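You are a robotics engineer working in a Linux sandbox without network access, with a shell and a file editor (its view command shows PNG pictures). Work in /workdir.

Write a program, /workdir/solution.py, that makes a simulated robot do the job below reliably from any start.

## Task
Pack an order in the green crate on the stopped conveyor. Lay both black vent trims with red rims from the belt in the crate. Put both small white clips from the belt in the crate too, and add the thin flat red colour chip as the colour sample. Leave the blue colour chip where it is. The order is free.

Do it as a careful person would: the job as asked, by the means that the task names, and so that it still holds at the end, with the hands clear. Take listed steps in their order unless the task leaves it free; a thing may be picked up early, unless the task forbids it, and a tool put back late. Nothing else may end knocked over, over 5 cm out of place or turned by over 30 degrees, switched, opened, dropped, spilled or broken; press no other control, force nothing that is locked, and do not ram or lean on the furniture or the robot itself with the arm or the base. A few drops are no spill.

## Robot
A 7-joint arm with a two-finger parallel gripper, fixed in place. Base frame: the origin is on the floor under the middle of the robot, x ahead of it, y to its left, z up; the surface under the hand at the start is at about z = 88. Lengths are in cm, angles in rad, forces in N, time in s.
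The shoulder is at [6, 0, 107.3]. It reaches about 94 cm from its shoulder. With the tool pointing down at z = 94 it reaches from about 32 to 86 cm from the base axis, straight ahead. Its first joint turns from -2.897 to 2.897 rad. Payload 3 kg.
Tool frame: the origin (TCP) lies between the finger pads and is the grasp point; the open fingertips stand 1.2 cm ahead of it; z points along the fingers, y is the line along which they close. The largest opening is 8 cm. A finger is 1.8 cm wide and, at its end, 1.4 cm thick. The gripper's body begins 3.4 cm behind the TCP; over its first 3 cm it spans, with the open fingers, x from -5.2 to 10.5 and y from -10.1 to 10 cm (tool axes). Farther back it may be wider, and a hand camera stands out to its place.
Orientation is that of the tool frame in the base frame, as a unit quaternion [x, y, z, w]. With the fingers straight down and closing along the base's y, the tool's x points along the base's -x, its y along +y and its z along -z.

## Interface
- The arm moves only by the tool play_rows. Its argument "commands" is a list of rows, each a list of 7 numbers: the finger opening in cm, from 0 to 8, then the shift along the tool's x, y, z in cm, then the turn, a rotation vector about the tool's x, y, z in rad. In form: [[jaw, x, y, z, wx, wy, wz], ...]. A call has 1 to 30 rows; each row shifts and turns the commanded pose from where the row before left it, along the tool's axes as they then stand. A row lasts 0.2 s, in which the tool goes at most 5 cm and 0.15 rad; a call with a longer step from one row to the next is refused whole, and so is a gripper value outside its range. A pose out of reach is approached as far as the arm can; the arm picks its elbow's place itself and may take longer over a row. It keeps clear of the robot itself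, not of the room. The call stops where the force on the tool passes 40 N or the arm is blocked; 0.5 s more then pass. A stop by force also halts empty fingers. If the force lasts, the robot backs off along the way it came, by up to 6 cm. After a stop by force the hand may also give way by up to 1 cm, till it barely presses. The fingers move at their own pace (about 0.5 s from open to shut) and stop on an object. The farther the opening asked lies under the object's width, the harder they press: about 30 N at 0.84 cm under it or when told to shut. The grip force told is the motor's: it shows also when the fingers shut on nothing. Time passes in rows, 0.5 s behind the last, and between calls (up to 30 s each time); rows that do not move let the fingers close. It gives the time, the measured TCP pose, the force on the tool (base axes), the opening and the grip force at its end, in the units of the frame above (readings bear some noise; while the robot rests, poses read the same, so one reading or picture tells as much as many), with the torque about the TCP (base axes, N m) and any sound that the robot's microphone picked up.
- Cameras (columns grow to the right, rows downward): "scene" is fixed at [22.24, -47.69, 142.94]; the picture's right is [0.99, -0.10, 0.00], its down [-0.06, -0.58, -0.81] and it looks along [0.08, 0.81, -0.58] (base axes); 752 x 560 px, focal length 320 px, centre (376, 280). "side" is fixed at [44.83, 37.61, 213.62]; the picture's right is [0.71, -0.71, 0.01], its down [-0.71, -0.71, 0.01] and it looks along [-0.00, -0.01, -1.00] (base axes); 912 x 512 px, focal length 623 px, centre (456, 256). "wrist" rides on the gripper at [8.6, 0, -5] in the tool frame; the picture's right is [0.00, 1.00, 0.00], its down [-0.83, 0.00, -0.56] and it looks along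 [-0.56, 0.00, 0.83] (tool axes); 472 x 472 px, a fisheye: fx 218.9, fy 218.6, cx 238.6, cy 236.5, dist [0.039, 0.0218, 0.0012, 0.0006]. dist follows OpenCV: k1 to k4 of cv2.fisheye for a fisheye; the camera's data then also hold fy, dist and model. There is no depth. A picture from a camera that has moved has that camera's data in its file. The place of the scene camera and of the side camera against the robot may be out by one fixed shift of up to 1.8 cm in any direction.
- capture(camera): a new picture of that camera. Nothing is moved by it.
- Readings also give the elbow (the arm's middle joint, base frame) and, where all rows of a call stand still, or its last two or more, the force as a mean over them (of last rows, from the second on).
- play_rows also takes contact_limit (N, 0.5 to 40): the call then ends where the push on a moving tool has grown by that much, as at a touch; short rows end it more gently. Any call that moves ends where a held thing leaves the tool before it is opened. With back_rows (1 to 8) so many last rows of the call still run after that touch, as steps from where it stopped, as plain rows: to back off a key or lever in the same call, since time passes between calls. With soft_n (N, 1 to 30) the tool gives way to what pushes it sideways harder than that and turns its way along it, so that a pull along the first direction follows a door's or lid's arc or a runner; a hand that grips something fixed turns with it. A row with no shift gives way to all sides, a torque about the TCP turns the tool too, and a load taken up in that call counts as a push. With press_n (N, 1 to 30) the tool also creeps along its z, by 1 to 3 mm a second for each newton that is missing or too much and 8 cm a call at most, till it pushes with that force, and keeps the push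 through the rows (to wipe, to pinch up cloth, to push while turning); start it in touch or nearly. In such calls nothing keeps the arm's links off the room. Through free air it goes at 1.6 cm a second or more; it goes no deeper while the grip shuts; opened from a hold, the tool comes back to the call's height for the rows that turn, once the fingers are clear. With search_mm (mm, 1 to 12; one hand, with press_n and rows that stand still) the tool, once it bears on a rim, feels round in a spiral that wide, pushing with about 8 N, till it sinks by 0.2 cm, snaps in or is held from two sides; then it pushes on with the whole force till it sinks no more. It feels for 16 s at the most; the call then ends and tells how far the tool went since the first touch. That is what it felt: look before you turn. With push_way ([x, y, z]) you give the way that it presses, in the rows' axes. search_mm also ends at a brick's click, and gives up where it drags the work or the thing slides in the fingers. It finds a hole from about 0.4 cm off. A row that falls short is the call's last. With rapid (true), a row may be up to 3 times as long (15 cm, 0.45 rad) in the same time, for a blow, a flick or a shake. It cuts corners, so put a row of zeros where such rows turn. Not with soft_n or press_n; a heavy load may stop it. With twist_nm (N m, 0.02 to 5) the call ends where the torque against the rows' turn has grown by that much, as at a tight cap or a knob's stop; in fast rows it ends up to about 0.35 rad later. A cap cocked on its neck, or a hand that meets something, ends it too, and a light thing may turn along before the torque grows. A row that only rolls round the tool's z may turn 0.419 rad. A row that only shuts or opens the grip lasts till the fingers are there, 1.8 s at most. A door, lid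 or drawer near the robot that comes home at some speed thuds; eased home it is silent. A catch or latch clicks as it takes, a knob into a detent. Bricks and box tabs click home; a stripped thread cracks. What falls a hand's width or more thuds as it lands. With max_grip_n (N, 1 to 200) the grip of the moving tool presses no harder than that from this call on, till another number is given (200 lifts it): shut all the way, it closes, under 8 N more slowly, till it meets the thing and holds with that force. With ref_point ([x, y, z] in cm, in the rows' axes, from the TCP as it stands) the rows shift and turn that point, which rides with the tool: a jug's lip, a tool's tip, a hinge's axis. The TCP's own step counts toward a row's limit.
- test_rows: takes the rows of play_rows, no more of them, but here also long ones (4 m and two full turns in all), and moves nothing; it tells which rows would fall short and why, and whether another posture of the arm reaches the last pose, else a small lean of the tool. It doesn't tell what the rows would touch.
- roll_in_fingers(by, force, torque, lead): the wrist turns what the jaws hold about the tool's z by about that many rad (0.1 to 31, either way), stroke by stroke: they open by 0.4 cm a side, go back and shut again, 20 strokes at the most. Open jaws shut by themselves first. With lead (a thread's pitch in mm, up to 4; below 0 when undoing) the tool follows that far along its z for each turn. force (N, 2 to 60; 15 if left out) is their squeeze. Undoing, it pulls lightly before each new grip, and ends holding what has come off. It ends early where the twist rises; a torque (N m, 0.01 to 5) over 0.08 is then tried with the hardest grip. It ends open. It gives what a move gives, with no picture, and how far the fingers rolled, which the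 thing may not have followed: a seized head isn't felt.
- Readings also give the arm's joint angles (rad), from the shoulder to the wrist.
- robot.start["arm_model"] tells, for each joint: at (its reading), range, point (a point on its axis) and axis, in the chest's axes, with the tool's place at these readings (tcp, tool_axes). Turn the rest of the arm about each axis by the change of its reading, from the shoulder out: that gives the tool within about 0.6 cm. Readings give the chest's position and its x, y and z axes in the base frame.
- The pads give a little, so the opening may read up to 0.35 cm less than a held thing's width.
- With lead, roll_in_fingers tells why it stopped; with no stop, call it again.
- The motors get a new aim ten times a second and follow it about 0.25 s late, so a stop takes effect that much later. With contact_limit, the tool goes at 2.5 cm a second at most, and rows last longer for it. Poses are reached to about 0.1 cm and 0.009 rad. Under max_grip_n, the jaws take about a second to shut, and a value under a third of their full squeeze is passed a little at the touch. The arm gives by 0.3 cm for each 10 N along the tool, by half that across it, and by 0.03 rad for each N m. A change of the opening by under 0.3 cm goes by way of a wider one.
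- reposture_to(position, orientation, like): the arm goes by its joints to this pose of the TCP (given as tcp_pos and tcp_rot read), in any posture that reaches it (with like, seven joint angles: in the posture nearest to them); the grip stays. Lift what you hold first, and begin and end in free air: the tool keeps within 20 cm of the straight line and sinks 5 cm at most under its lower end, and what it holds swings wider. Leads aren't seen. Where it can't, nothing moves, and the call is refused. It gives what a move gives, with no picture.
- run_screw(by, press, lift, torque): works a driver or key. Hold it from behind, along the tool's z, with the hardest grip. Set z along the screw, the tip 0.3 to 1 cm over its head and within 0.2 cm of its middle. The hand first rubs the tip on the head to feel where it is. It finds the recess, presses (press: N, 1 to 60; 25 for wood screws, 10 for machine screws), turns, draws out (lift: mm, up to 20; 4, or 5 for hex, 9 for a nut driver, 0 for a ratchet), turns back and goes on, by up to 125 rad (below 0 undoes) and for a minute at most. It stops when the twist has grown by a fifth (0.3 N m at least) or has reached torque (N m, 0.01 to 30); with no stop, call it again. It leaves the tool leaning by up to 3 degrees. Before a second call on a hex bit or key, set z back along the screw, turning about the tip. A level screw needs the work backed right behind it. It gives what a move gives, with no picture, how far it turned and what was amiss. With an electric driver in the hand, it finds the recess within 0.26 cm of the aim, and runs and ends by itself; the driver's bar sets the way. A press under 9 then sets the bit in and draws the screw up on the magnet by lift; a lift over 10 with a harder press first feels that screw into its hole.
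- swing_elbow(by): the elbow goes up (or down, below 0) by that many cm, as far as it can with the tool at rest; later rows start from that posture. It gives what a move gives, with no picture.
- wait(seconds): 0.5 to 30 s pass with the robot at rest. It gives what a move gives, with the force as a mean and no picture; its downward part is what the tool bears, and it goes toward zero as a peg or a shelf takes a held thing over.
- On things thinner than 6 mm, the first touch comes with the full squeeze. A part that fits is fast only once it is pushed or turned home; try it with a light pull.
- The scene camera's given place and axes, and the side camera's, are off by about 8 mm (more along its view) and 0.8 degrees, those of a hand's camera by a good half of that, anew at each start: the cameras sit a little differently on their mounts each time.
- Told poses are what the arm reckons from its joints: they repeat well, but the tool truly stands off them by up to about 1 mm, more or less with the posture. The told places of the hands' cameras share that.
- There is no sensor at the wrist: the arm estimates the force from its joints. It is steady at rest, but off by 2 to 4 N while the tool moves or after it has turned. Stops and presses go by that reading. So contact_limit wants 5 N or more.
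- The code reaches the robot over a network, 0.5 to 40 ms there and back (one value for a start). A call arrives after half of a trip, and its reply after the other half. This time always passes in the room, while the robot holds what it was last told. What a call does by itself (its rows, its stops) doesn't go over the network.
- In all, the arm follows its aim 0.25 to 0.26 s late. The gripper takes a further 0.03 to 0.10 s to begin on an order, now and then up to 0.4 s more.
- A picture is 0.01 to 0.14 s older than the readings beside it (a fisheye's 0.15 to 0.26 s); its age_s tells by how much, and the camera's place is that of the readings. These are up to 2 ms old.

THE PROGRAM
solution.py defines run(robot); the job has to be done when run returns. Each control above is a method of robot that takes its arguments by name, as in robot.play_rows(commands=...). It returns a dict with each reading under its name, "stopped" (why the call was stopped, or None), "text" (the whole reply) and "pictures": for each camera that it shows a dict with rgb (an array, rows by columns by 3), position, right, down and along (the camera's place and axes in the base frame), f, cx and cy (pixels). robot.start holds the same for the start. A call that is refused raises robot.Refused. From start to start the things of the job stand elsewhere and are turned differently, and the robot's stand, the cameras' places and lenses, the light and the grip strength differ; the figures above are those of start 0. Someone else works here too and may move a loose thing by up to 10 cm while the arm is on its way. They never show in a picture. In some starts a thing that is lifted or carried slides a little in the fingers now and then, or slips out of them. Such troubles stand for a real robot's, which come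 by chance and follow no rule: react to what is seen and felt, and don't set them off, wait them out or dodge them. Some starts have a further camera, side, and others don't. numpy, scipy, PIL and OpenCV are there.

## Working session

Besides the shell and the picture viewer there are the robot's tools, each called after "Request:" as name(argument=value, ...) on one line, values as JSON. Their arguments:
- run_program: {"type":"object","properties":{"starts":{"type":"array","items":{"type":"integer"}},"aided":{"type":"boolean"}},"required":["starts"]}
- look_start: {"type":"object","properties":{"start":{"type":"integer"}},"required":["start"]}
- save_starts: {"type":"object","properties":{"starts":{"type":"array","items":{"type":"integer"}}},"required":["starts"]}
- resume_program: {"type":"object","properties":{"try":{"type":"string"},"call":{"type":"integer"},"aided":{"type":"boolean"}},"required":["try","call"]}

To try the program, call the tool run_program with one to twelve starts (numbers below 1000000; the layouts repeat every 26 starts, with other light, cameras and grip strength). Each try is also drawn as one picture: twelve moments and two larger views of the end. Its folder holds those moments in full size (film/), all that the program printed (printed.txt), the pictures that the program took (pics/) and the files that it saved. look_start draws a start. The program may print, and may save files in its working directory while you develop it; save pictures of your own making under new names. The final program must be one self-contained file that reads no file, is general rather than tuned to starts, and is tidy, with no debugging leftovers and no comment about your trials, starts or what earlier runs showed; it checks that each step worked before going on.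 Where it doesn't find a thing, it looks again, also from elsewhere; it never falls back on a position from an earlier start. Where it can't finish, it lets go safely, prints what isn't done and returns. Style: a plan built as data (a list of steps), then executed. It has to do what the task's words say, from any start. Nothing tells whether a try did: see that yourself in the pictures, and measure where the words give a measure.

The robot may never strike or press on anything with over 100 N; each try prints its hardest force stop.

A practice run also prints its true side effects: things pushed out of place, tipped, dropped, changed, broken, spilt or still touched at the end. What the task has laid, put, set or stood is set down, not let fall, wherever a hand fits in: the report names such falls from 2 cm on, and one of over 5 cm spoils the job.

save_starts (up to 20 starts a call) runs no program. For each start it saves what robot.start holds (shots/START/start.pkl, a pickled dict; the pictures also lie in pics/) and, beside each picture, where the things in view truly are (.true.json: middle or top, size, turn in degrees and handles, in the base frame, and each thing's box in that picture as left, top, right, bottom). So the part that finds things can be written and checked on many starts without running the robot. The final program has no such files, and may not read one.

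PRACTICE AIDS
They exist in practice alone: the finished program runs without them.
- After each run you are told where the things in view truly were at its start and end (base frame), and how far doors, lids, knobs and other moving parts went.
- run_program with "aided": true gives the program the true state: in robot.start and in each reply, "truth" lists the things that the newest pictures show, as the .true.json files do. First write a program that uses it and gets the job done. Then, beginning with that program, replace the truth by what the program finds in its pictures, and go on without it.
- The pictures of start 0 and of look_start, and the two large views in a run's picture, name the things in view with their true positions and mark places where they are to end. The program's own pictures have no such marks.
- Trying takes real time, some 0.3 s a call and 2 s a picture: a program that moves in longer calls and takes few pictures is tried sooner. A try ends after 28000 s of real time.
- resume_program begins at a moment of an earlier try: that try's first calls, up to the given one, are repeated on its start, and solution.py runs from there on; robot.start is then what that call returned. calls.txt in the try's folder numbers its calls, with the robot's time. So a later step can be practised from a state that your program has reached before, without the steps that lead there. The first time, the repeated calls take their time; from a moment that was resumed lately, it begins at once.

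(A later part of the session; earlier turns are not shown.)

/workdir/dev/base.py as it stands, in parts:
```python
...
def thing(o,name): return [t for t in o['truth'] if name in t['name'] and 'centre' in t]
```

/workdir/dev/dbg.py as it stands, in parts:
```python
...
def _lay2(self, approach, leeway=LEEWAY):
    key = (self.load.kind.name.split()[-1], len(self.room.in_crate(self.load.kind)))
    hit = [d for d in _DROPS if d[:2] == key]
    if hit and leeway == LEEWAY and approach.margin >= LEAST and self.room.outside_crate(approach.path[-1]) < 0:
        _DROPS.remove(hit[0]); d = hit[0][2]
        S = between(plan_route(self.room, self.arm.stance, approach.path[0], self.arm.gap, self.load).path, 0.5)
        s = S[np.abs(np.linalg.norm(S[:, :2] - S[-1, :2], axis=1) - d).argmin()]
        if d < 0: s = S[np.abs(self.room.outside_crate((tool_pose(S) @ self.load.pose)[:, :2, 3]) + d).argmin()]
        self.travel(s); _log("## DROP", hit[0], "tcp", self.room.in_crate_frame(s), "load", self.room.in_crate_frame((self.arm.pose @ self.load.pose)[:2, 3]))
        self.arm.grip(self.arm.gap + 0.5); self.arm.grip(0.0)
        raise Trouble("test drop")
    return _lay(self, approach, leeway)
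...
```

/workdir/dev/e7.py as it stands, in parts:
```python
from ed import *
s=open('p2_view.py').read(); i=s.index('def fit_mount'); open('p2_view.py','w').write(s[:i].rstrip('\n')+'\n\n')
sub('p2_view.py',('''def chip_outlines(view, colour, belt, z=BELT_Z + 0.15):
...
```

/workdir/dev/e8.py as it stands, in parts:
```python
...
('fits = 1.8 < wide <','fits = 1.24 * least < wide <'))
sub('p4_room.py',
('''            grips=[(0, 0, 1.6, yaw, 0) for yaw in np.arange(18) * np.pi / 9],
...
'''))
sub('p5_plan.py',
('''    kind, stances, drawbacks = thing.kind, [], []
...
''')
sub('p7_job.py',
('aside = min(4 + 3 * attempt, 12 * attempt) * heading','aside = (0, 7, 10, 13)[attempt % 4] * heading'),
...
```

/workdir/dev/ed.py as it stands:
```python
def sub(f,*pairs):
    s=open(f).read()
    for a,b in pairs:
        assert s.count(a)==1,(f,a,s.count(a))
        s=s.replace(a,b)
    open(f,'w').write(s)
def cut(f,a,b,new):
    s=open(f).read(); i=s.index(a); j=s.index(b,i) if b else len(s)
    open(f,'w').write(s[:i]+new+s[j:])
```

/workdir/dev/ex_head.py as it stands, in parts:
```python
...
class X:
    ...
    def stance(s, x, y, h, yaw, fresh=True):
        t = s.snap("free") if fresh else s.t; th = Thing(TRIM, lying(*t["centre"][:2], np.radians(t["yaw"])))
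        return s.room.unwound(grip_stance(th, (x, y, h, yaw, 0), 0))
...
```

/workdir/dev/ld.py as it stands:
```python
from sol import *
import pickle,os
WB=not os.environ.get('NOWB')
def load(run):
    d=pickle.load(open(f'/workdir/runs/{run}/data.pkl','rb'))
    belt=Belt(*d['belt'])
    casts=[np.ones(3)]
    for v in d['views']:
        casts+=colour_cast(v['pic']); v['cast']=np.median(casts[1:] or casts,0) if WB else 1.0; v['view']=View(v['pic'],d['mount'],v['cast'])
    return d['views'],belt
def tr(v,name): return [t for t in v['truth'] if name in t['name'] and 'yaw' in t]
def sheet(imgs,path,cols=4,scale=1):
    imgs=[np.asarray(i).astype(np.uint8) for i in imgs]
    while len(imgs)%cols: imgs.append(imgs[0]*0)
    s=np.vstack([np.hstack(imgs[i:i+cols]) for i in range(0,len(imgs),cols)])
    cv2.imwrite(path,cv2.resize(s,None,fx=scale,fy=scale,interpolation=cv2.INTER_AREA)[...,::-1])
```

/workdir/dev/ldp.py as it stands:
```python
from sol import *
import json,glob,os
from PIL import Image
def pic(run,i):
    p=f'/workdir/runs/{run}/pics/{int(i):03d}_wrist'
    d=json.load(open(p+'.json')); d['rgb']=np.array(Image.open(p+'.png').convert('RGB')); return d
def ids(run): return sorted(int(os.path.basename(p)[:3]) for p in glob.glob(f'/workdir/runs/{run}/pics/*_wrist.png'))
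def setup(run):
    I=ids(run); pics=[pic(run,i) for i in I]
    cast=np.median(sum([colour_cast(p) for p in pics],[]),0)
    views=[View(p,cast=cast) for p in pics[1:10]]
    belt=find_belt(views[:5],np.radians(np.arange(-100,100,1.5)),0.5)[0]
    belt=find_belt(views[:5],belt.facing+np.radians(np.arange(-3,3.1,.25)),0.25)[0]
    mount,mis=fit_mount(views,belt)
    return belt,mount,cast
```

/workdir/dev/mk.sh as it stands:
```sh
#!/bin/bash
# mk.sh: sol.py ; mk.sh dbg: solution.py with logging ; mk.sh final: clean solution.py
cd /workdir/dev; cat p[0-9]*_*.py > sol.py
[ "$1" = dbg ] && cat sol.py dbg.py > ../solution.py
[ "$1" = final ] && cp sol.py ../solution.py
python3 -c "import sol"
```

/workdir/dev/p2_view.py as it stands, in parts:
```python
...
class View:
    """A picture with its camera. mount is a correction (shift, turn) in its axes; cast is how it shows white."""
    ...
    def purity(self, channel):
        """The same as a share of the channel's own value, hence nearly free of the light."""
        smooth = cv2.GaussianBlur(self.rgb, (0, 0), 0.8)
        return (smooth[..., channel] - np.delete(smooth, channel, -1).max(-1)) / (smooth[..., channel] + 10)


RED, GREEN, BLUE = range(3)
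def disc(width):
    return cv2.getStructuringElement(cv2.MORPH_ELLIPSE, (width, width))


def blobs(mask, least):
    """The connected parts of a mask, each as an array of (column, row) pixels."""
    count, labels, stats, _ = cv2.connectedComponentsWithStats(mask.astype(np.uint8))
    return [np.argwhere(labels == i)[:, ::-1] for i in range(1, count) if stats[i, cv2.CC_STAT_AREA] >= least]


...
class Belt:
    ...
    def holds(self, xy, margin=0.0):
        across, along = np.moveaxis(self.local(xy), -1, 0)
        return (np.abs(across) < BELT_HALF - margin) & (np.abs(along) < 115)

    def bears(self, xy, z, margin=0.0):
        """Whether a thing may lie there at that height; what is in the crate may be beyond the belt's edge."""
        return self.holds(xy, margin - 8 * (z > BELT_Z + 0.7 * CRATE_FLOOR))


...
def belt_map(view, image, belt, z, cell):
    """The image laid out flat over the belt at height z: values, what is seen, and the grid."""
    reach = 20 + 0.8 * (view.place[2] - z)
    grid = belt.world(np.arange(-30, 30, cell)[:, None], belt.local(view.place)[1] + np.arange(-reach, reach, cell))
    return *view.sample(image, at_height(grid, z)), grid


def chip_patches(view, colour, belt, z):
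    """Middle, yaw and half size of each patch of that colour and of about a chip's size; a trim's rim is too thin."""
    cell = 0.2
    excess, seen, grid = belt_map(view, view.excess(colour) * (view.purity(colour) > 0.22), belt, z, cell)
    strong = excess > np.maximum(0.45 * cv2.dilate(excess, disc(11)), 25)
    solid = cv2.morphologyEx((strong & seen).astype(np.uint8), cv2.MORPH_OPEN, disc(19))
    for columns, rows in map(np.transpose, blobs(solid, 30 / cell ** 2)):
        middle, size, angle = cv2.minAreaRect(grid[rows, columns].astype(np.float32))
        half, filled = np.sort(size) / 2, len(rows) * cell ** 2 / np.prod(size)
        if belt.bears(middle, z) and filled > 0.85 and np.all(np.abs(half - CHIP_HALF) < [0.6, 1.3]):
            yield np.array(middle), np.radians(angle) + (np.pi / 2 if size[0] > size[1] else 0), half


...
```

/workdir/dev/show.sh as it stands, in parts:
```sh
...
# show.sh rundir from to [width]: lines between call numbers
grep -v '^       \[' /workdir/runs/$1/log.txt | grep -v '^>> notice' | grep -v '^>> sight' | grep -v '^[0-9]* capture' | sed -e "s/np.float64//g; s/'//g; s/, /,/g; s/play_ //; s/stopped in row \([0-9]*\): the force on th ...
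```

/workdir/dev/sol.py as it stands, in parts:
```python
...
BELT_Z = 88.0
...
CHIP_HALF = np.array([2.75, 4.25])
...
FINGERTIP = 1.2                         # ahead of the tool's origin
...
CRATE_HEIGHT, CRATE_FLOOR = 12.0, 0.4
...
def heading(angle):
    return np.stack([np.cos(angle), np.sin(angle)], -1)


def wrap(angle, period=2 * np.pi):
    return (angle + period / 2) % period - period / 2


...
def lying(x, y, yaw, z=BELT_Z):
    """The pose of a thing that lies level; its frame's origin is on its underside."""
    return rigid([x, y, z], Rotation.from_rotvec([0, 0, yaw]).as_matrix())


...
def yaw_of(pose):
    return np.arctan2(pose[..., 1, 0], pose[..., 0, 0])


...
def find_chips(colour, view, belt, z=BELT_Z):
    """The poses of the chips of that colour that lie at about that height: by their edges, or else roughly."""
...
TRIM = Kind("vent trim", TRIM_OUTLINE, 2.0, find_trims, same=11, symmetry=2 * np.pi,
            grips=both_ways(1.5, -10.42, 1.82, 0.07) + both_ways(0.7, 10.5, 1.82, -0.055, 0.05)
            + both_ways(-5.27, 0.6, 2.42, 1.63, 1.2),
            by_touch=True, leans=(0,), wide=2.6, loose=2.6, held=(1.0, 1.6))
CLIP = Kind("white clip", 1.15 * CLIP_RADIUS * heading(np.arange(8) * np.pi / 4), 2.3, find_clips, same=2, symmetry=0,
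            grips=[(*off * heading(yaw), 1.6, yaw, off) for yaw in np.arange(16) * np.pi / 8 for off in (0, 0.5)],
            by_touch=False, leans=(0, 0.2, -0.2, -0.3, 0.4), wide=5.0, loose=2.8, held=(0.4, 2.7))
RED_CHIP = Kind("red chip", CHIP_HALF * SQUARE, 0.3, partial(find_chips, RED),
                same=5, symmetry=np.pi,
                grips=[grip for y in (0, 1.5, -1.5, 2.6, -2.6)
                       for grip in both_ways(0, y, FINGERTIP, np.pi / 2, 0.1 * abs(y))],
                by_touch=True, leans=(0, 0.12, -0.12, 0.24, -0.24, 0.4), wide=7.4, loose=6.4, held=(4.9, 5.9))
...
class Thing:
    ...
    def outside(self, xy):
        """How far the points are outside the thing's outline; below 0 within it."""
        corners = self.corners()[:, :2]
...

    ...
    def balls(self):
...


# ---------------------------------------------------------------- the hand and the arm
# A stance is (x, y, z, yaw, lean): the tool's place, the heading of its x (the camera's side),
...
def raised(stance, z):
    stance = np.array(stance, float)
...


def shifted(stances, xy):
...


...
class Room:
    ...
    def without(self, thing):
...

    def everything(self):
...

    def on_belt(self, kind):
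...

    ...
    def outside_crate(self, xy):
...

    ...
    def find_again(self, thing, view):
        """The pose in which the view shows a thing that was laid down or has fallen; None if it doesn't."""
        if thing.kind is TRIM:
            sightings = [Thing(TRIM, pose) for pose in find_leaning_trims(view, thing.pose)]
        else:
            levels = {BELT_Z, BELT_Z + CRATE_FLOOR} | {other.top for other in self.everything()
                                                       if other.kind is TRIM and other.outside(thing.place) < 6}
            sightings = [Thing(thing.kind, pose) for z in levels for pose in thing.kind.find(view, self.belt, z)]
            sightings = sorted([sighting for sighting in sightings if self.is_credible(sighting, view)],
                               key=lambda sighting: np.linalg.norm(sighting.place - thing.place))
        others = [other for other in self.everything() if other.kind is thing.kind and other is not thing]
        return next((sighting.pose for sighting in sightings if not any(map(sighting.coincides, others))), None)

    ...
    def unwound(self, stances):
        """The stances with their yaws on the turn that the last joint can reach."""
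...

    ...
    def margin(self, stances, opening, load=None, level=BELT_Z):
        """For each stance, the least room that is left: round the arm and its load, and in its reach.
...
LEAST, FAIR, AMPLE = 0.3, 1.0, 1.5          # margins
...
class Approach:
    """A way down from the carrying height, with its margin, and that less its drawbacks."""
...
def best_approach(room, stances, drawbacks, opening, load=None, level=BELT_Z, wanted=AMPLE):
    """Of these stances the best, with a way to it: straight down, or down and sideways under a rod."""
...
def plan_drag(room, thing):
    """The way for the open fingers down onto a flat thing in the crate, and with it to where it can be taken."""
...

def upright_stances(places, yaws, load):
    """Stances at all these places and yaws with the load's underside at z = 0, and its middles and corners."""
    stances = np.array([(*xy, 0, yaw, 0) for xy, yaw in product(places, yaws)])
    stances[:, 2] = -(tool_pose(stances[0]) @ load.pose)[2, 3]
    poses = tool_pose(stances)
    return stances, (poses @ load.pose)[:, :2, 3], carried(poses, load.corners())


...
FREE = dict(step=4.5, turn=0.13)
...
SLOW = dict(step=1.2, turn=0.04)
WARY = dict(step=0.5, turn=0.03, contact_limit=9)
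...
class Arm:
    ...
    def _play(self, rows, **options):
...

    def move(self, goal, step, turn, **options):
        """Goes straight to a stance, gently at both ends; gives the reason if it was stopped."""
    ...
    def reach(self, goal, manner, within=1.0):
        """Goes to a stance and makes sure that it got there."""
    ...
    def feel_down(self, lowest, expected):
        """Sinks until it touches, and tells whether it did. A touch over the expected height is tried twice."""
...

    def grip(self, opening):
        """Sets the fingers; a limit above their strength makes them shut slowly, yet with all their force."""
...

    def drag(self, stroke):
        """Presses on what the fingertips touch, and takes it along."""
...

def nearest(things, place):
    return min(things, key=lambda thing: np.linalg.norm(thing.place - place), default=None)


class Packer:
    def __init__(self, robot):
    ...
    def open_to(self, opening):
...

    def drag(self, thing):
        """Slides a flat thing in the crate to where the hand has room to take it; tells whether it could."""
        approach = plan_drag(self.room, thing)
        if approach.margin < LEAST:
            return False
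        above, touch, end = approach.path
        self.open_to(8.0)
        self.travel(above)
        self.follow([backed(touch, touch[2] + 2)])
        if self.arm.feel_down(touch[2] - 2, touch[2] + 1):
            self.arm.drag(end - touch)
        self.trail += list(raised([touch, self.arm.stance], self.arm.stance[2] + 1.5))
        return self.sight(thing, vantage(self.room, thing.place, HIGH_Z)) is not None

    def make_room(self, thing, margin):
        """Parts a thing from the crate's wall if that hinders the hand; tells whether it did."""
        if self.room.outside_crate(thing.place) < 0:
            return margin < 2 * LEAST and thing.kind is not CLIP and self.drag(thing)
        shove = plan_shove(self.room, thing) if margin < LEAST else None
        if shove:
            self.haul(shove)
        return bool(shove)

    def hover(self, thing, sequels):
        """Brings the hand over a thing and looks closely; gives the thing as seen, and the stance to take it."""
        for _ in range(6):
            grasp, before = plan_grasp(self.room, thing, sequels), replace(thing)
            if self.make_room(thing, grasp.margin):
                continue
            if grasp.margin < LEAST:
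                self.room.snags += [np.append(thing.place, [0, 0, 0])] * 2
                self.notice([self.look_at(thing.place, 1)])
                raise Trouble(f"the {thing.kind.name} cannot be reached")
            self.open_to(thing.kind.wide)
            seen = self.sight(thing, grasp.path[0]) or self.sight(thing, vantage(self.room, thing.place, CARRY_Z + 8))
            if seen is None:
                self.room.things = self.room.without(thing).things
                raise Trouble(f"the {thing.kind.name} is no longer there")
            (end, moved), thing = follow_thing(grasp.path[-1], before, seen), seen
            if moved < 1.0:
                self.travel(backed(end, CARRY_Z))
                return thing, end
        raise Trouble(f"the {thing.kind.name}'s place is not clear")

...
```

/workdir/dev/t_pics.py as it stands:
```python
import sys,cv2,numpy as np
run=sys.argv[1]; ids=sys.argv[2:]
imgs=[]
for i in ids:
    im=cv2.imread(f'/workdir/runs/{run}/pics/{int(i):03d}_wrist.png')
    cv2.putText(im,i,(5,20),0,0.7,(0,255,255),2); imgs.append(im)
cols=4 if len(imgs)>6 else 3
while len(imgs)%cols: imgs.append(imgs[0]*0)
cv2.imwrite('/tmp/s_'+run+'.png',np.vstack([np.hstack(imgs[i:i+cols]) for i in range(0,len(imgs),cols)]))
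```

```bash
cd /workdir; sed -n 143,232p runs/036_start1127/log.txt | sed -e "s/np.float64//g; s/'//g; s/, /,/g; s/ q \[[^]]*\]//; s/stopped in row \([0-9]*\): the force on the tool changed.*/TOUCH\1/" | grep -v "^   things\|^   crate\|>> notice\|>> make_room" | sed -e 's/(crate,[^)]*)//g; s/(clip,[^)]*)//g' | cut -c1-190; cat dev/x_drag.py | head -60
```

```text
>> lay cpu38 m1.11 [69.8  -0.36 89.64  6.24  0.  ] 2.8
86 play_ 27  t213 [53.33,37.23,105.9] F [-1.7,-2.1,2.7] gap 0.0 29.2 stopped in row 19: the held thing left the tool; the commanded pose is now the measured one | time: 213.2 tcp_pos: [53.33
!! trouble lay the arm was stopped (stopped in row 19: the held thing left the tool)
>> note_loss cpu38
87 play_ 2  t214 [53.28,37.38,105.89] F [-2.6,-1.5,3.1] gap 7.39 0.0   
88 play_ 7  t216 [54.99,38.45,124.88] F [-2.4,-1.8,3.6] gap 7.39 0.1   
89 capture 18 [,,,(chip,[51.5,42.0,89.9],-84.0,4),(trim,[22.5,53.1,89.0],137.0,0),(trim,[49.5,34.3,89.0],133.0,0)]
>> pack cpu39 red chip 1 1
>> locate cpu39 red chip[53.41 37.23]
90 play_ 1  t218 [54.98,38.47,125.08] F [-1.0,-1.9,3.4] gap 7.39 0.2   
91 capture 19 [,,,(chip,[51.5,42.0,89.9],-84.0,4),(trim,[22.5,53.1,89.0],137.0,0),(trim,[49.5,34.3,89.0],133.0,0)]
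!! trouble locate the fallen red chip is not seen
>> pack cpu39 red chip 1 2
>> locate cpu39 red chip[53.41 37.23]
92 play_ 4  t220 [49.54,43.32,125.04] F [-2.7,-1.6,1.2] gap 7.39 0.0   
93 capture 20 [,,,(chip,[51.5,42.0,89.9],-84.0,4),(trim,[22.5,53.1,89.0],137.0,0),(trim,[49.5,34.3,89.0],133.0,0)]
   at True [51.85 41.9  90.  ] crate [39.   27.06] yaw 104 tilt 0 False
>> take cpu40 red chip[51.85 41.9 ] None
94 play_ 2  t222 [49.57,43.3,125.03] F [-0.9,-1.4,1.6] gap 7.39 0.0   
>> sight cpu40 red chip[51.85 41.9 ] [ 51.85  41.9  106.     3.38   0.  ]
95 play_ 7  t224 [51.88,41.88,105.95] F [-3.0,-2.0,2.2] gap 7.39 0.1   
96 capture 21 [,,,(chip,[51.5,42.0,89.9],-84.0,4),(trim,[22.5,53.1,89.0],137.0,0),(trim,[49.5,34.3,89.0],133.0,0)]
   at True [51.76 41.96 90.  ] crate [39.06 27.15] yaw 100 tilt 0 True
97 play_ 1  t225 [51.8,42.06,106.02] F [-0.1,-1.4,1.4] gap 7.39 0.1   
98 play_ 24 9 t230 [51.75,42.07,94.31] F [-1.7,1.3,1.4] gap 7.39 0.0   
99 play_ 4 9 t231 [51.81,41.9,92.67] F [0.5,-1.3,-1.4] gap 7.39 0.1   
100 play_ 20 5.5 t234 [51.76,41.95,91.22] F [0.0,0.3,1.0] gap 7.37 0.1 TOUCH13
101 play_ 2  t236 [51.76,41.96,91.29] F [-0.3,-0.5,1.5] gap 0.0 29.7   
102 play_ 2  t237 [51.74,41.95,91.21] F [-3.0,-0.1,2.3] gap 7.39 0.5   
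!! trouble take the fingers missed the red chip
103 play_ 8  t239 [51.79,42.01,106.03] F [-1.3,0.4,-0.1] gap 7.39 0.1   
>> pack cpu40 red chip 1 3
>> locate cpu40 red chip[51.76 41.96]
104 play_ 7  t241 [54.45,33.16,124.94] F [-1.2,-0.4,0.6] gap 7.39 0.0   
105 capture 22 [,,,(chip,[52.5,38.0,89.9],-77.0,3),(trim,[22.5,53.1,89.0],137.0,0),(trim,[49.5,34.3,89.0],133.0,0)]
   at True [52.88 37.84 90.  ] crate [34.99 25.85] yaw 103 tilt 0 False
>> take cpu41 red chip[52.88 37.84] None
106 play_ 2  t243 [54.42,33.15,124.92] F [-1.4,-1.4,1.5] gap 7.39 0.0   
>> sight cpu41 red chip[52.88 37.84] [ 52.88  37.84 106.     3.37   0.  ]
107 play_ 7  t244 [52.99,37.85,106.01] F [-1.4,0.2,0.2] gap 7.39 0.1   
108 capture 23 [,,,(chip,[52.5,38.0,89.9],-77.0,3),(trim,[22.5,53.1,89.0],137.0,0),(trim,[49.5,34.3,89.0],133.0,0)]
   at True [52.81 38.04 90.  ] crate [35.19 25.93] yaw 104 tilt 0 True
109 play_ 1  t246 [52.78,37.98,106.03] F [-1.3,0.5,-0.4] gap 7.39 0.1   
110 play_ 24 9 t251 [52.86,38.0,94.27] F [-0.3,0.9,0.4] gap 7.39 0.1   
111 play_ 4 9 t252 [52.76,38.08,92.7] F [0.9,-1.5,0.4] gap 7.39 0.1   
112 play_ 21 5.5 t255 [52.82,38.04,91.19] F [-0.4,0.5,0.4] gap 7.39 0.1 TOUCH13
113 play_ 2  t257 [52.82,38.05,91.18] F [-0.4,0.4,0.9] gap 0.0 29.3   
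114 play_ 2  t258 [52.82,38.04,91.2] F [0.9,1.8,2.2] gap 7.39 0.1   
!! trouble take the fingers missed the red chip
115 play_ 8  t260 [52.79,38.0,105.99] F [-1.7,-0.6,-2.4] gap 7.39 0.1   
>> pack cpu41 red chip 1 4
>> locate cpu41 red chip[52.81 38.04]
116 play_ 7  t262 [56.17,44.44,125.01] F [-1.3,0.8,2.9] gap 7.39 0.1   
117 capture 24 [,,,(chip,[51.7,40.3,89.8],-82.0,12),(trim,[22.5,53.1,89.0],137.0,0),(trim,[50.2,35.1,89.0],133.0,0)]
   at True [51.72 40.36 90.  ] crate [37.45 27.13] yaw 96 tilt 0 False
>> take cpu42 red chip[51.72 40.36] None
118 play_ 2  t264 [56.16,44.43,125.02] F [0.0,0.3,3.3] gap 7.39 0.2   
>> sight cpu42 red chip[51.72 40.36] [ 51.72  40.36 106.     3.25   0.  ]
119 play_ 8  t266 [51.75,40.33,106.08] F [-1.2,-0.2,-1.2] gap 7.39 0.1   
120 capture 25 [,,,(chip,[51.7,40.3,89.8],-82.0,12),(trim,[22.5,53.1,89.0],137.0,0),(trim,[50.2,35.1,89.0],133.0,0)]
   at True [51.71 40.2  90.  ] crate [37.3  27.13] yaw 97 tilt 0 True
121 play_ 1  t267 [51.63,40.21,105.99] F [-0.9,0.6,1.7] gap 7.39 0.1   
122 play_ 24 9 t272 [51.66,40.19,94.12] F [0.7,-0.1,-1.4] gap 7.39 0.0   
123 play_ 3 9 t273 [51.67,40.2,92.82] F [-0.2,-0.8,0.8] gap 7.39 0.1   
124 play_ 21 5.5 t277 [51.73,40.23,90.77] F [-0.2,1.1,0.5] gap 7.39 0.2 TOUCH18
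125 play_ 2  t279 [51.73,40.21,90.76] F [-0.4,0.2,-0.6] gap 5.32 37.6   
126 play_ 15  t283 [51.61,40.1,105.97] F [0.5,0.5,-2.0] gap 5.32 37.7   
>> lay cpu43 m1.10 [69.96  3.23 89.6   6.24  0.  ] 2.8
127 play_ 21  t289 [62.79,21.27,105.95] F [-1.3,2.6,-0.5] gap 5.35 38.6   
128 play_ 21  t290 [64.34,18.6,105.94] F [0.2,0.3,0.7] gap 0.0 29.0 stopped in row 5: the held thing left the tool; the commanded pose is now the measured one | time: 290.3 tcp_pos: [64.34,1
!! trouble lay the arm was stopped (stopped in row 5: the held thing left the tool)
>> note_loss cpu43
129 play_ 2  t292 [64.26,18.7,105.97] F [-1.2,-0.6,0.5] gap 7.41 0.0   
130 play_ 14  t295 [66.32,19.22,125.09] F [1.1,1.3,-0.8] gap 7.41 0.0   
131 capture 26 [,,,(chip,[55.1,17.1,88.1],156.0,178),(trim,[22.5,53.1,89.0],137.0,0),(trim,[50.2,35.1,89.0],133.0,0)]

def run(robot):
    np.set_printoptions(precision=2,suppress=True)
    arm=Arm(robot); F=[0]
    def truth():
        T=robot.capture(camera="wrist")["truth"]
        g=lambda n:min([t for t in T if n in t["name"] and "centre" in t and "yaw" in t],key=lambda t:np.linalg.norm(t["centre"][:2]-arm.stance[:2]))
        t=g("vent"); return lying(*t["centre"][:2],np.radians(t["yaw"]),88.4)
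    P=truth()
    sgn=float(np.sign((np.linalg.inv(P)@np.append(arm.stance[:3],1))[1]))
    def test(y,opening,press,d):
        P=truth(); th=Thing(TRIM,P)
        S=[grip_stance(th,g,0) for g in both_ways(1.0,y,1.82,0)]
        for s in S: s[3]=arm.stance[3]+wrap(s[3]-arm.stance[3])
        s=min(S,key=arm.error); arm.grip(opening)
        arm.reach(raised(s,104),SLOW); arm.reach(raised(s,s[2]+1.8),WARY,0.2); t=arm.feel_down(s[2]-.4,s[2]+1.5); z=arm.stance[2]-88.4
        arm._play([[opening,0,0,0,0,0,0]]*3,press_n=press); z2=arm.stance[2]-88.4
        e=shifted(arm.stance,P[:2,:2]@d[:2])+[0,0,0,d[2],0]
        stop=arm.move(e,step=0.4,turn=0.02,press_n=press)
        r=robot.wait(seconds=0.5); z3=arm.stance[2]-88.4
        arm.reach(raised(arm.stance,104),SLOW)
        Q=np.linalg.inv(P)@truth()
        print(y,opening,press,d,"z%.2f %.2f %.2f"%(z,z2,z3),r["wrist_force"],bool(stop),"->",Q[:2,3],"%.2f"%yaw_of(Q))
    test(1.93*sgn,6.3,10,[0,3.6*sgn,0])
    test(1.93*sgn,6.3,10,[1.5,0,0.25])
    test(1.93*sgn,6.3,10,[-1.5,-2*sgn,-0.25])
    test(0,8,10,[1,4*sgn,0.2])
    test(0,8,14,[-1,-3*sgn,-0.2])
    test(5.8*sgn,2.5,10,[0,-2*sgn,0])
```

```bash
cd /workdir; cat runs/035_start1124/calls.txt | sed -n 30,70p | cut -c1-200; grep -n "40 N\|passed" runs/03[1-6]*/log.txt | cut -c1-260 | head -30
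```

```text
30 85.4 s play_rows
31 87.5 s play_rows
32 88.6 s play_rows
33 92.5 s play_rows
34 92.5 s capture
35 94.7 s play_rows
36 95.8 s play_rows
37 98.8 s play_rows
38 98.8 s capture
39 114.1 s play_rows
40 114.1 s capture
41 116.7 s play_rows
42 120.2 s play_rows
43 123.8 s play_rows
44 127.3 s play_rows
45 130.9 s play_rows
46 132.1 s play_rows
47 133.6 s play_rows
48 136.7 s play_rows
49 136.7 s capture
50 138.3 s play_rows
51 141.7 s play_rows
52 141.7 s capture
53 143.5 s play_rows
54 145.6 s play_rows
55 147.5 s play_rows
56 148.8 s play_rows
57 150.2 s play_rows
58 152.5 s play_rows
59 153.5 s play_rows
60 155.8 s play_rows
61 155.8 s capture
62 157.9 s play_rows
63 160.3 s play_rows
64 160.3 s capture
65 162.3 s play_rows
66 164.4 s play_rows
67 166.3 s play_rows
68 167.5 s play_rows
69 171.2 s play_rows
70 180.1 s play_rows
runs/031_start1000/log.txt:171:107 play_ 2  t279 [35.66, 33.23, 89.89] F [1.5, 0.2, -1.0] gap 2.38 3.7 q [ 0.6  0.   0.3  2.6 -0.   0.6 -1.6] stopped in row 1: the force on the tool passed its limit at 40 N (the readings are from after the stop); the commanded
runs/032_start213/log.txt:122:69 play_ 16  t140 [41.92, 1.99, 90.2] F [1.0, -0.1, 0.3] gap 1.87 23.6 q [-0.2 -0.2  0.3  2.8 -0.2  0.5  1.8] stopped in row 2: the force on the tool passed its limit at 40 N (the readings are from after the stop); the commanded p
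runs/032_start213/log.txt:123:!! trouble take the arm was stopped (stopped in row 2: the force on the tool passed its limit at 40 N (the readings are from after the stop))
runs/033_start209/log.txt:339:190 play_ 7  t461 [67.55, -42.92, 96.98] F [-0.1, 0.3, 1.2] gap 7.99 0.0 q [-0.6  0.8 -0.   1.1  0.1  1.3 -3.3] stopped in row 5: the force on the tool passed its limit at 49 N (the readings are from after the stop); the commanded
runs/033_start209/log.txt:340:!! trouble sight the arm was stopped (stopped in row 5: the force on the tool passed its limit at 49 N (the readings are from after the stop))
runs/033_start209/log.txt:341:191 play_ 6  t462 [67.4, -42.74, 96.82] F [1.0, 2.1, -0.5] gap 7.99 0.1 q [-0.6  0.8 -0.1  1.1  0.   1.3 -3.2] stopped in row 3: the force on the tool passed its limit at 40 N (the readings are from after the stop); the commanded 
runs/033_start209/log.txt:342:192 play_ 6  t464 [67.76, -41.89, 97.63] F [-1.2, 3.0, 0.3] gap 7.99 0.0 q [-0.6  0.8 -0.   1.1  0.1  1.3 -3.2] stopped in row 4: the force on the tool passed its limit at 45 N (the readings are from after the stop); the commanded
runs/033_start209/log.txt:343:193 play_ 6  t465 [68.09, -41.45, 98.39] F [0.2, 2.9, -0.6] gap 7.99 0.2 q [-0.6  0.8 -0.   1.1  0.1  1.3 -3.2] stopped in row 4: the force on the tool passed its limit at 51 N (the readings are from after the stop); the commanded
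runs/033_start209/log.txt:344:194 play_ 5  t466 [68.6, -41.53, 102.19] F [0.0, 3.2, 1.0] gap 7.99 0.1 q [-0.6  0.8 -0.   1.   0.   1.4 -3.2] stopped in row 5: the force on the tool passed its limit at 40 N (the readings are from after the stop); the commanded 
runs/033_start209/log.txt:345:195 play_ 4  t467 [68.82, -41.44, 103.26] F [-4.2, 7.5, -1.2] gap 7.99 0.0 q [-0.6  0.8 -0.   1.   0.   1.4 -3.2] stopped in row 4: the force on the tool passed its limit at 40 N (the readings are from after the stop); the command
runs/033_start209/log.txt:346:196 play_ 4  t469 [69.03, -41.36, 104.12] F [0.9, 0.6, 0.9] gap 7.99 0.0 q [-0.6  0.8 -0.   1.   0.   1.4 -3.2] stopped in row 4: the force on the tool passed its limit at 48 N (the readings are from after the stop); the commanded
```

```bash
cd /workdir/dev; python3 t_pics.py 035_start1127 174 178 185 193 196 198
```

```text
(no output)
```

View /tmp/s_035_start1127.png

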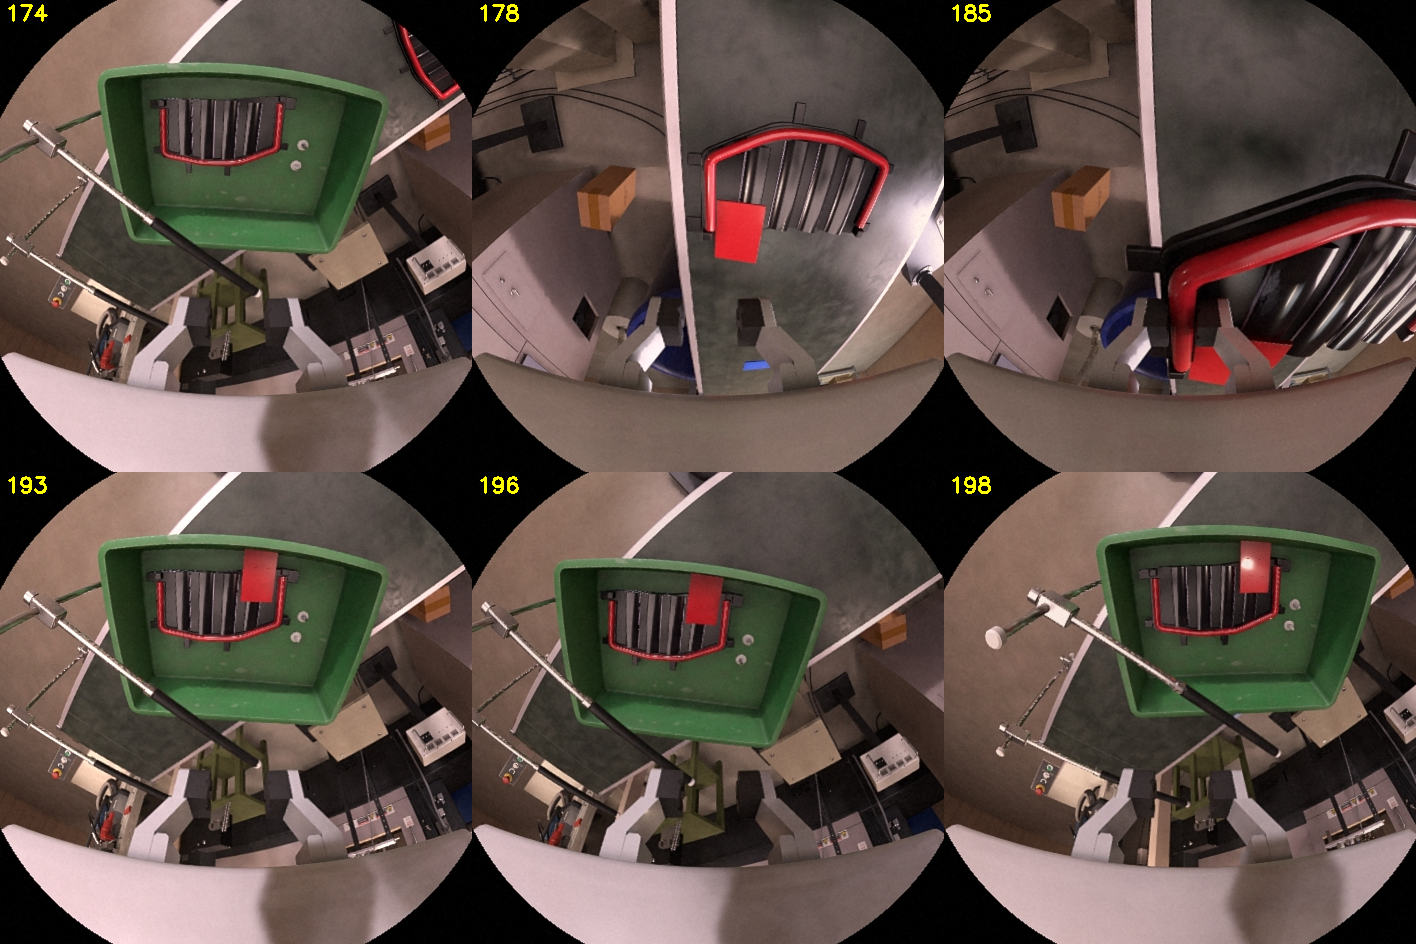

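```bash
cd /workdir/dev
python3 - <<'E'
from ed import *
sub('p4_room.py',
("""            levels = {BELT_Z, BELT_Z + CRATE_FLOOR} | {other.top for other in self.everything()
                                                       if other.kind is TRIM and other.outside(thing.place) < 6}
""","""            levels = {BELT_Z, BELT_Z + CRATE_FLOOR} | {other.top for other in self.everything() if other.kind is TRIM}
"""))
E
./mk.sh
cat > x_sweep.py <<'E'

def run(robot):
    np.set_printoptions(precision=2,suppress=True)
    arm=Arm(robot)
    def truth():
        T=robot.capture(camera="wrist")["truth"]
        g=lambda n:min([t for t in T if n in t["name"] and "centre" in t and "yaw" in t],key=lambda t:np.linalg.norm(t["centre"][:2]-arm.stance[:2]))
        t=g("vent"); c=g("red colour"); P=lying(*t["centre"][:2],np.radians(t["yaw"]))
        L=np.linalg.inv(P)@np.append(c["centre"],1)
        print("trim",t["centre"],t["yaw"],"chip",c["centre"],c["yaw"],c["tilt"],"local",L[:3])
        return P,np.array(c["centre"]),L
    P,c,L=truth()
    yaw=yaw_of(P)+np.pi/2; yaw=arm.stance[3]+wrap(yaw-arm.stance[3],np.pi)
    s=np.array([c[0],c[1],91.2,yaw,0])
    arm.grip(OPEN); arm.reach(raised(s,106),FREE); arm.reach(raised(s,93.2),WARY,.2)
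    print(arm.feel_down(89.2,92.2),arm.stance[2])
    arm._play([[OPEN,0,0,0,0,0,0]]*3,press_n=PRESS); print(arm.stance[2])
    e=shifted(arm.stance,P[:2,0]*(14-L[0]))
    stop=arm.move(e,step=0.4,turn=.02,press_n=PRESS); print(stop,arm.stance,e)
    arm.reach(raised(arm.stance,arm.stance[2]+3),SLOW); arm.reach(raised(arm.stance,112),FREE)
    truth()
OPEN=0.0; PRESS=6
E
cat sol.py x_sweep.py > ../solution.py
```

```text
(no output)
```

Request:
resume_program(try="036_start1127", call=105, aided=true)

```text
start 1127: the program ran to its end; ended at 267 s after 12 calls; force stops 0; side effects: none; picture: runs/037_start1127/film.png
truly, at the start (base frame, cm): white trim clip middle [31.9, 40.0, 89.1], turned 161.0 degrees; green crate middle [77.1, 1.8, 94.0], turned 87.0 degrees; white trim clip middle [7.2, 62.9, 89.1], turned 103.0 degrees; red colour chip middle [44.8, 54.5, 88.1], turned -132.0 degrees; red-rimmed vent trim middle [22.5, 53.1, 89.0], turned 137.0 degrees; good crate top [77.1, 1.8, 88.4], turned 87.0 degrees; red-rimmed vent trim middle [49.5, 34.3, 89.0], turned 133.0 degrees
truly, at the end (base frame, cm): white trim clip middle [76.1, 13.6, 89.5], turned -117.0 degrees; green crate middle [77.1, 1.8, 94.0], turned 87.0 degrees; white trim clip middle [80.0, 14.3, 89.5], turned -84.0 degrees; red colour chip middle [45.3, 46.2, 88.5], turned -82.0 degrees; red-rimmed vent trim middle [22.5, 53.1, 89.0], turned 137.0 degrees; good crate top [77.1, 1.8, 88.4], turned 87.0 degrees; red-rimmed vent trim middle [49.5, 34.3, 89.0], turned 133.0 degrees; blue colour chip middle [13.6, 69.9, 88.1], turned -45.0 degrees
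trim [49.5, 34.3, 89.0] 133.0 chip [52.5, 38.0, 89.9] -77.0 3 local [ 0.66 -4.72  1.9 ]
True 91.28
91.19
None [43.66 47.71 89.65  3.89 -0.01] [43.49 47.86 91.19  3.9  -0.01]
trim [49.5, 34.3, 89.0] 133.0 chip [45.3, 46.2, 88.5] -82.0 4 local [11.57 -5.04  0.5 ]
```

```bash
cd /workdir/dev; cat > t_chiptrim.py <<'E'
from ldp import *
import ld
def probe(v,belt,z,tag):
    cell=.2
    excess, seen, grid = belt_map(v, v.excess(RED) * (v.purity(RED) > 0.22), belt, z+.15, cell)
    strong = excess > np.maximum(0.45 * cv2.dilate(excess, disc(11)), 25)
    solid = cv2.morphologyEx((strong & seen).astype(np.uint8), cv2.MORPH_OPEN, disc(19))
    out=[]
    for columns, rows in map(np.transpose, blobs(solid, 15 / cell ** 2)):
        middle, size, angle = cv2.minAreaRect(grid[rows, columns].astype(np.float32))
        out.append((np.round(middle,1).tolist(),np.round(np.sort(size)/2,2).tolist(),round(len(rows)*cell**2/np.prod(size),2)))
    print(tag,out,'found',[np.round(p[:2,3],1).tolist() for p in find_chips(RED,v,belt,z)])
run='035_start1127'
belt,mount,cast=setup(run)
for i in (98,102,113,116,126,129,132,135,137,139,178): probe(View(pic(run,i),mount,cast),belt,90.0,i)
for i in (193,196,198,200): probe(View(pic(run,i),mount,cast),belt,92.5,i)
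V,belt=ld.load('036_start1127')
for i in range(18,26): probe(V[i]['view'],belt,90.0,i)
E
python3 t_chiptrim.py
```

```text
98 [([49.3, 41.1], [2.72, 4.24], np.float64(0.89)), ([55.1, 59.2], [3.32, 4.54], np.float64(0.7))] found [[49.3, 41.1]]
102 [([49.2, 41.5], [2.73, 4.04], np.float64(0.9))] found [[49.2, 41.5]]
113 [([49.1, 43.6], [2.72, 4.23], np.float64(0.91)), ([50.3, 63.6], [3.7, 4.5], np.float64(0.83))] found [[49.1, 43.6]]
116 [([49.0, 43.7], [2.72, 4.11], np.float64(0.92)), ([49.4, 62.1], [2.4, 2.47], np.float64(0.84))] found [[49.0, 43.7]]
126 [([51.4, 46.3], [3.2, 4.2], np.float64(0.82)), ([54.8, 59.0], [3.44, 4.46], np.float64(0.8))] found []
129 [([51.4, 46.5], [3.0, 4.2], np.float64(0.86)), ([53.4, 62.7], [3.0, 3.3], np.float64(0.8))] found [[51.4, 46.5]]
132 [([51.7, 46.2], [3.2, 4.1], np.float64(0.82)), ([59.4, 57.8], [2.2, 2.5], np.float64(0.85))] found []
135 [([51.6, 46.3], [3.2, 4.1], np.float64(0.76)), ([59.2, 57.7], [2.4, 2.5], np.float64(0.88))] found []
137 [([51.3, 46.3], [3.0, 4.1], np.float64(0.86)), ([53.2, 60.6], [2.9, 4.6], np.float64(0.79))] found [[51.3, 46.3]]
139 [([51.3, 46.3], [3.2, 4.1], np.float64(0.85)), ([53.7, 62.1], [2.98, 3.53], np.float64(0.83))] found [[51.3, 46.3]]
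178 [([51.8, 46.3], [3.1, 4.2], np.float64(0.85))] found [[51.8, 46.3]]
193 [([68.1, 4.6], [2.59, 4.21], np.float64(0.9)), ([67.0, 40.5], [2.84, 3.71], np.float64(0.86))] found [[68.0, 4.5]]
196 [([68.0, 4.7], [2.64, 4.14], np.float64(0.91)), ([66.0, 43.3], [3.39, 3.53], np.float64(0.88))] found [[67.9, 4.7]]
198 [([70.4, 4.4], [2.02, 2.5], np.float64(0.83))] found []
200 [([68.2, 5.0], [2.71, 4.14], np.float64(0.92)), ([67.0, 43.9], [3.64, 3.78], np.float64(0.83))] found [[68.2, 5.0]]
18 [([51.8, 42.0], [3.12, 4.57], np.float64(0.84)), ([55.5, 58.8], [3.9, 5.0], np.float64(0.78))] found []
19 [([51.8, 41.9], [3.12, 4.54], np.float64(0.84)), ([55.6, 58.9], [3.69, 5.11], np.float64(0.75))] found []
20 [([51.9, 41.9], [3.07, 4.57], np.float64(0.85)), ([52.9, 61.5], [3.43, 4.97], np.float64(0.81))] found [[51.9, 41.9]]
21 [([51.8, 42.0], [2.94, 4.57], np.float64(0.87))] found [[51.8, 42.0]]
22 [([52.9, 37.8], [2.89, 4.61], np.float64(0.89)), ([56.3, 57.6], [3.88, 4.91], np.float64(0.81))] found [[52.9, 37.8]]
23 [([52.8, 38.0], [2.83, 4.58], np.float64(0.9))] found [[52.8, 38.0]]
24 [([51.7, 40.4], [2.76, 4.2], np.float64(0.92)), ([55.2, 60.8], [3.8, 3.9], np.float64(0.71))] found [[51.7, 40.4]]
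25 [([51.7, 40.2], [2.78, 4.04], np.float64(0.9))] found [[51.7, 40.2]]
```

```bash
cd /workdir/dev; grep -n "def nearest" -A3 p*.py; python3 - <<'E'
from ed import *
sub('p2_view.py',
("""        if belt.bears(middle, z) and filled > 0.85 and np.all(np.abs(half - CHIP_HALF) < [0.6, 1.3]):
""","""        enough = 0.72 if z > BELT_Z + 1 else 0.85       # on a trim, the patch may run into the rim
        if belt.bears(middle, z) and filled > enough and np.all(np.abs(half - CHIP_HALF) < [0.6, 1.3]):
"""))
sub('p5_plan.py',
('''def upright_stances(''','''def plan_sweep(room, thing):
    """The way for the shut fingers down onto a flat thing on a trim, and with it off the trim's open side."""
    room, trim = room.without(thing), nearest(room.on_belt(TRIM), thing.place)
    stances = room.unwound([(*thing.place, thing.top + FINGERTIP, yaw, 0) for yaw in np.arange(12) * np.pi / 6])
    for reach, turn in product((16, 14), (0, 0.3, -0.3, 0.6, -0.6)) if trim else ():
        length = (reach - (thing.place - trim.place) @ trim.pose[:2, 0]) / np.cos(turn)
        stroke = length * heading(yaw_of(trim.pose) + turn)
        goal = Thing(thing.kind, lying(*(thing.place + stroke), yaw_of(thing.pose))).balls()
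        fit = room.margin(shifted(stances, stroke), 0) > FAIR
        if (fit.any() and room.belt.holds(goal).all() and room.outside_crate(goal).min() > 1 and
                all(other.outside(goal).min() > 0.5 for other in room.things if other is not trim)):
            approach = best_approach(room, stances[fit], np.zeros(fit.sum()), 0, level=thing.level)
            return replace(approach, path=[*approach.path, shifted(approach.path[-1], stroke)])
    return Approach()


def upright_stances('''))
sub('p7_job.py',
('''def nearest(things, place):
    return min(things, key=lambda thing: np.linalg.norm(thing.place - place), default=None)


''',''),
('''    def drag(self, thing):
        """Slides a flat thing in the crate to where the hand has room to take it; tells whether it could."""
        approach = plan_drag(self.room, thing)
        if approach.margin < LEAST:
            return False
        above, touch, end = approach.path
        self.open_to(8.0)
''','''    def drag(self, thing, approach, opening):
        """Slides a flat thing with the fingertips to where it can be taken; tells whether it could."""
        if approach.margin < LEAST:
            return False
        above, touch, end = approach.path
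        self.open_to(opening)
'''),
("raised([touch, self.arm.stance], self.arm.stance[2] + 1.5))","raised([touch, self.arm.stance], max(touch[2], self.arm.stance[2]) + 1.5))"),
('''        """Parts a thing from the crate's wall if that hinders the hand; tells whether it did."""
        if self.room.outside_crate(thing.place) < 0:
            return margin < 2 * LEAST and thing.kind is not CLIP and self.drag(thing)
''','''        """Parts a thing from the crate's wall or from a trim, if that hinders the fingers; tells whether it did."""
        if self.room.outside_crate(thing.place) < 0:
            return margin < 2 * LEAST and thing.kind is not CLIP and self.drag(thing, plan_drag(self.room, thing), 8.0)
        if thing.kind is RED_CHIP and thing.level > BELT_Z + 1:
            return self.drag(thing, plan_sweep(self.room, thing), 0.0)
'''),
('''        for _ in range(6):
            grasp, before''','''        for attempt in range(6):
            grasp, before'''),
("            if self.make_room(thing, grasp.margin):","            if attempt < 3 and self.make_room(thing, grasp.margin):"))
s=open('p4_room.py').read()
a="# ---------------------------------------------------------------- the hand and the arm"
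sub('p4_room.py',(a,'''def nearest(things, place):
    return min(things, key=lambda thing: np.linalg.norm(thing.place - place), default=None)


'''+a))
# debug: drop the chip over a trim
sub('dbg.py',
("        if d < 0: s =","""        if d >= 500:
            T = self.room.on_belt(TRIM); off = np.random.default_rng(int(d)).uniform(-4, 4, 2)
            s = S[np.min([np.linalg.norm(S[:, :2] - t.place, axis=1) + 100 * (S[:, 2] > 107) for t in T], 0).argmin()].copy()
            t = nearest(T, s[:2]); L = np.clip(np.linalg.solve(t.pose, [*s[:3], 1])[:2], [-2, -7], [3, 7]); s[:2] = t.place + t.pose[:2, :2] @ L; s[2] = 106 if d < 600 else 97
        if d < 0: s ="""))
E
./mk.sh dbg; echo '_SCEN = lambda r: [("chip", 0, 500 + int(r.integers(0, 99)))]' >> ../solution.py; awk 'length>120' sol.py; python3 t_chiptrim.py | grep -c "found \[\]"
```

```text
p7_job.py:22:def nearest(things, place):
p7_job.py-23-    return min(things, key=lambda thing: np.linalg.norm(thing.place - place), default=None)
p7_job.py-24-
p7_job.py-25-
1
```

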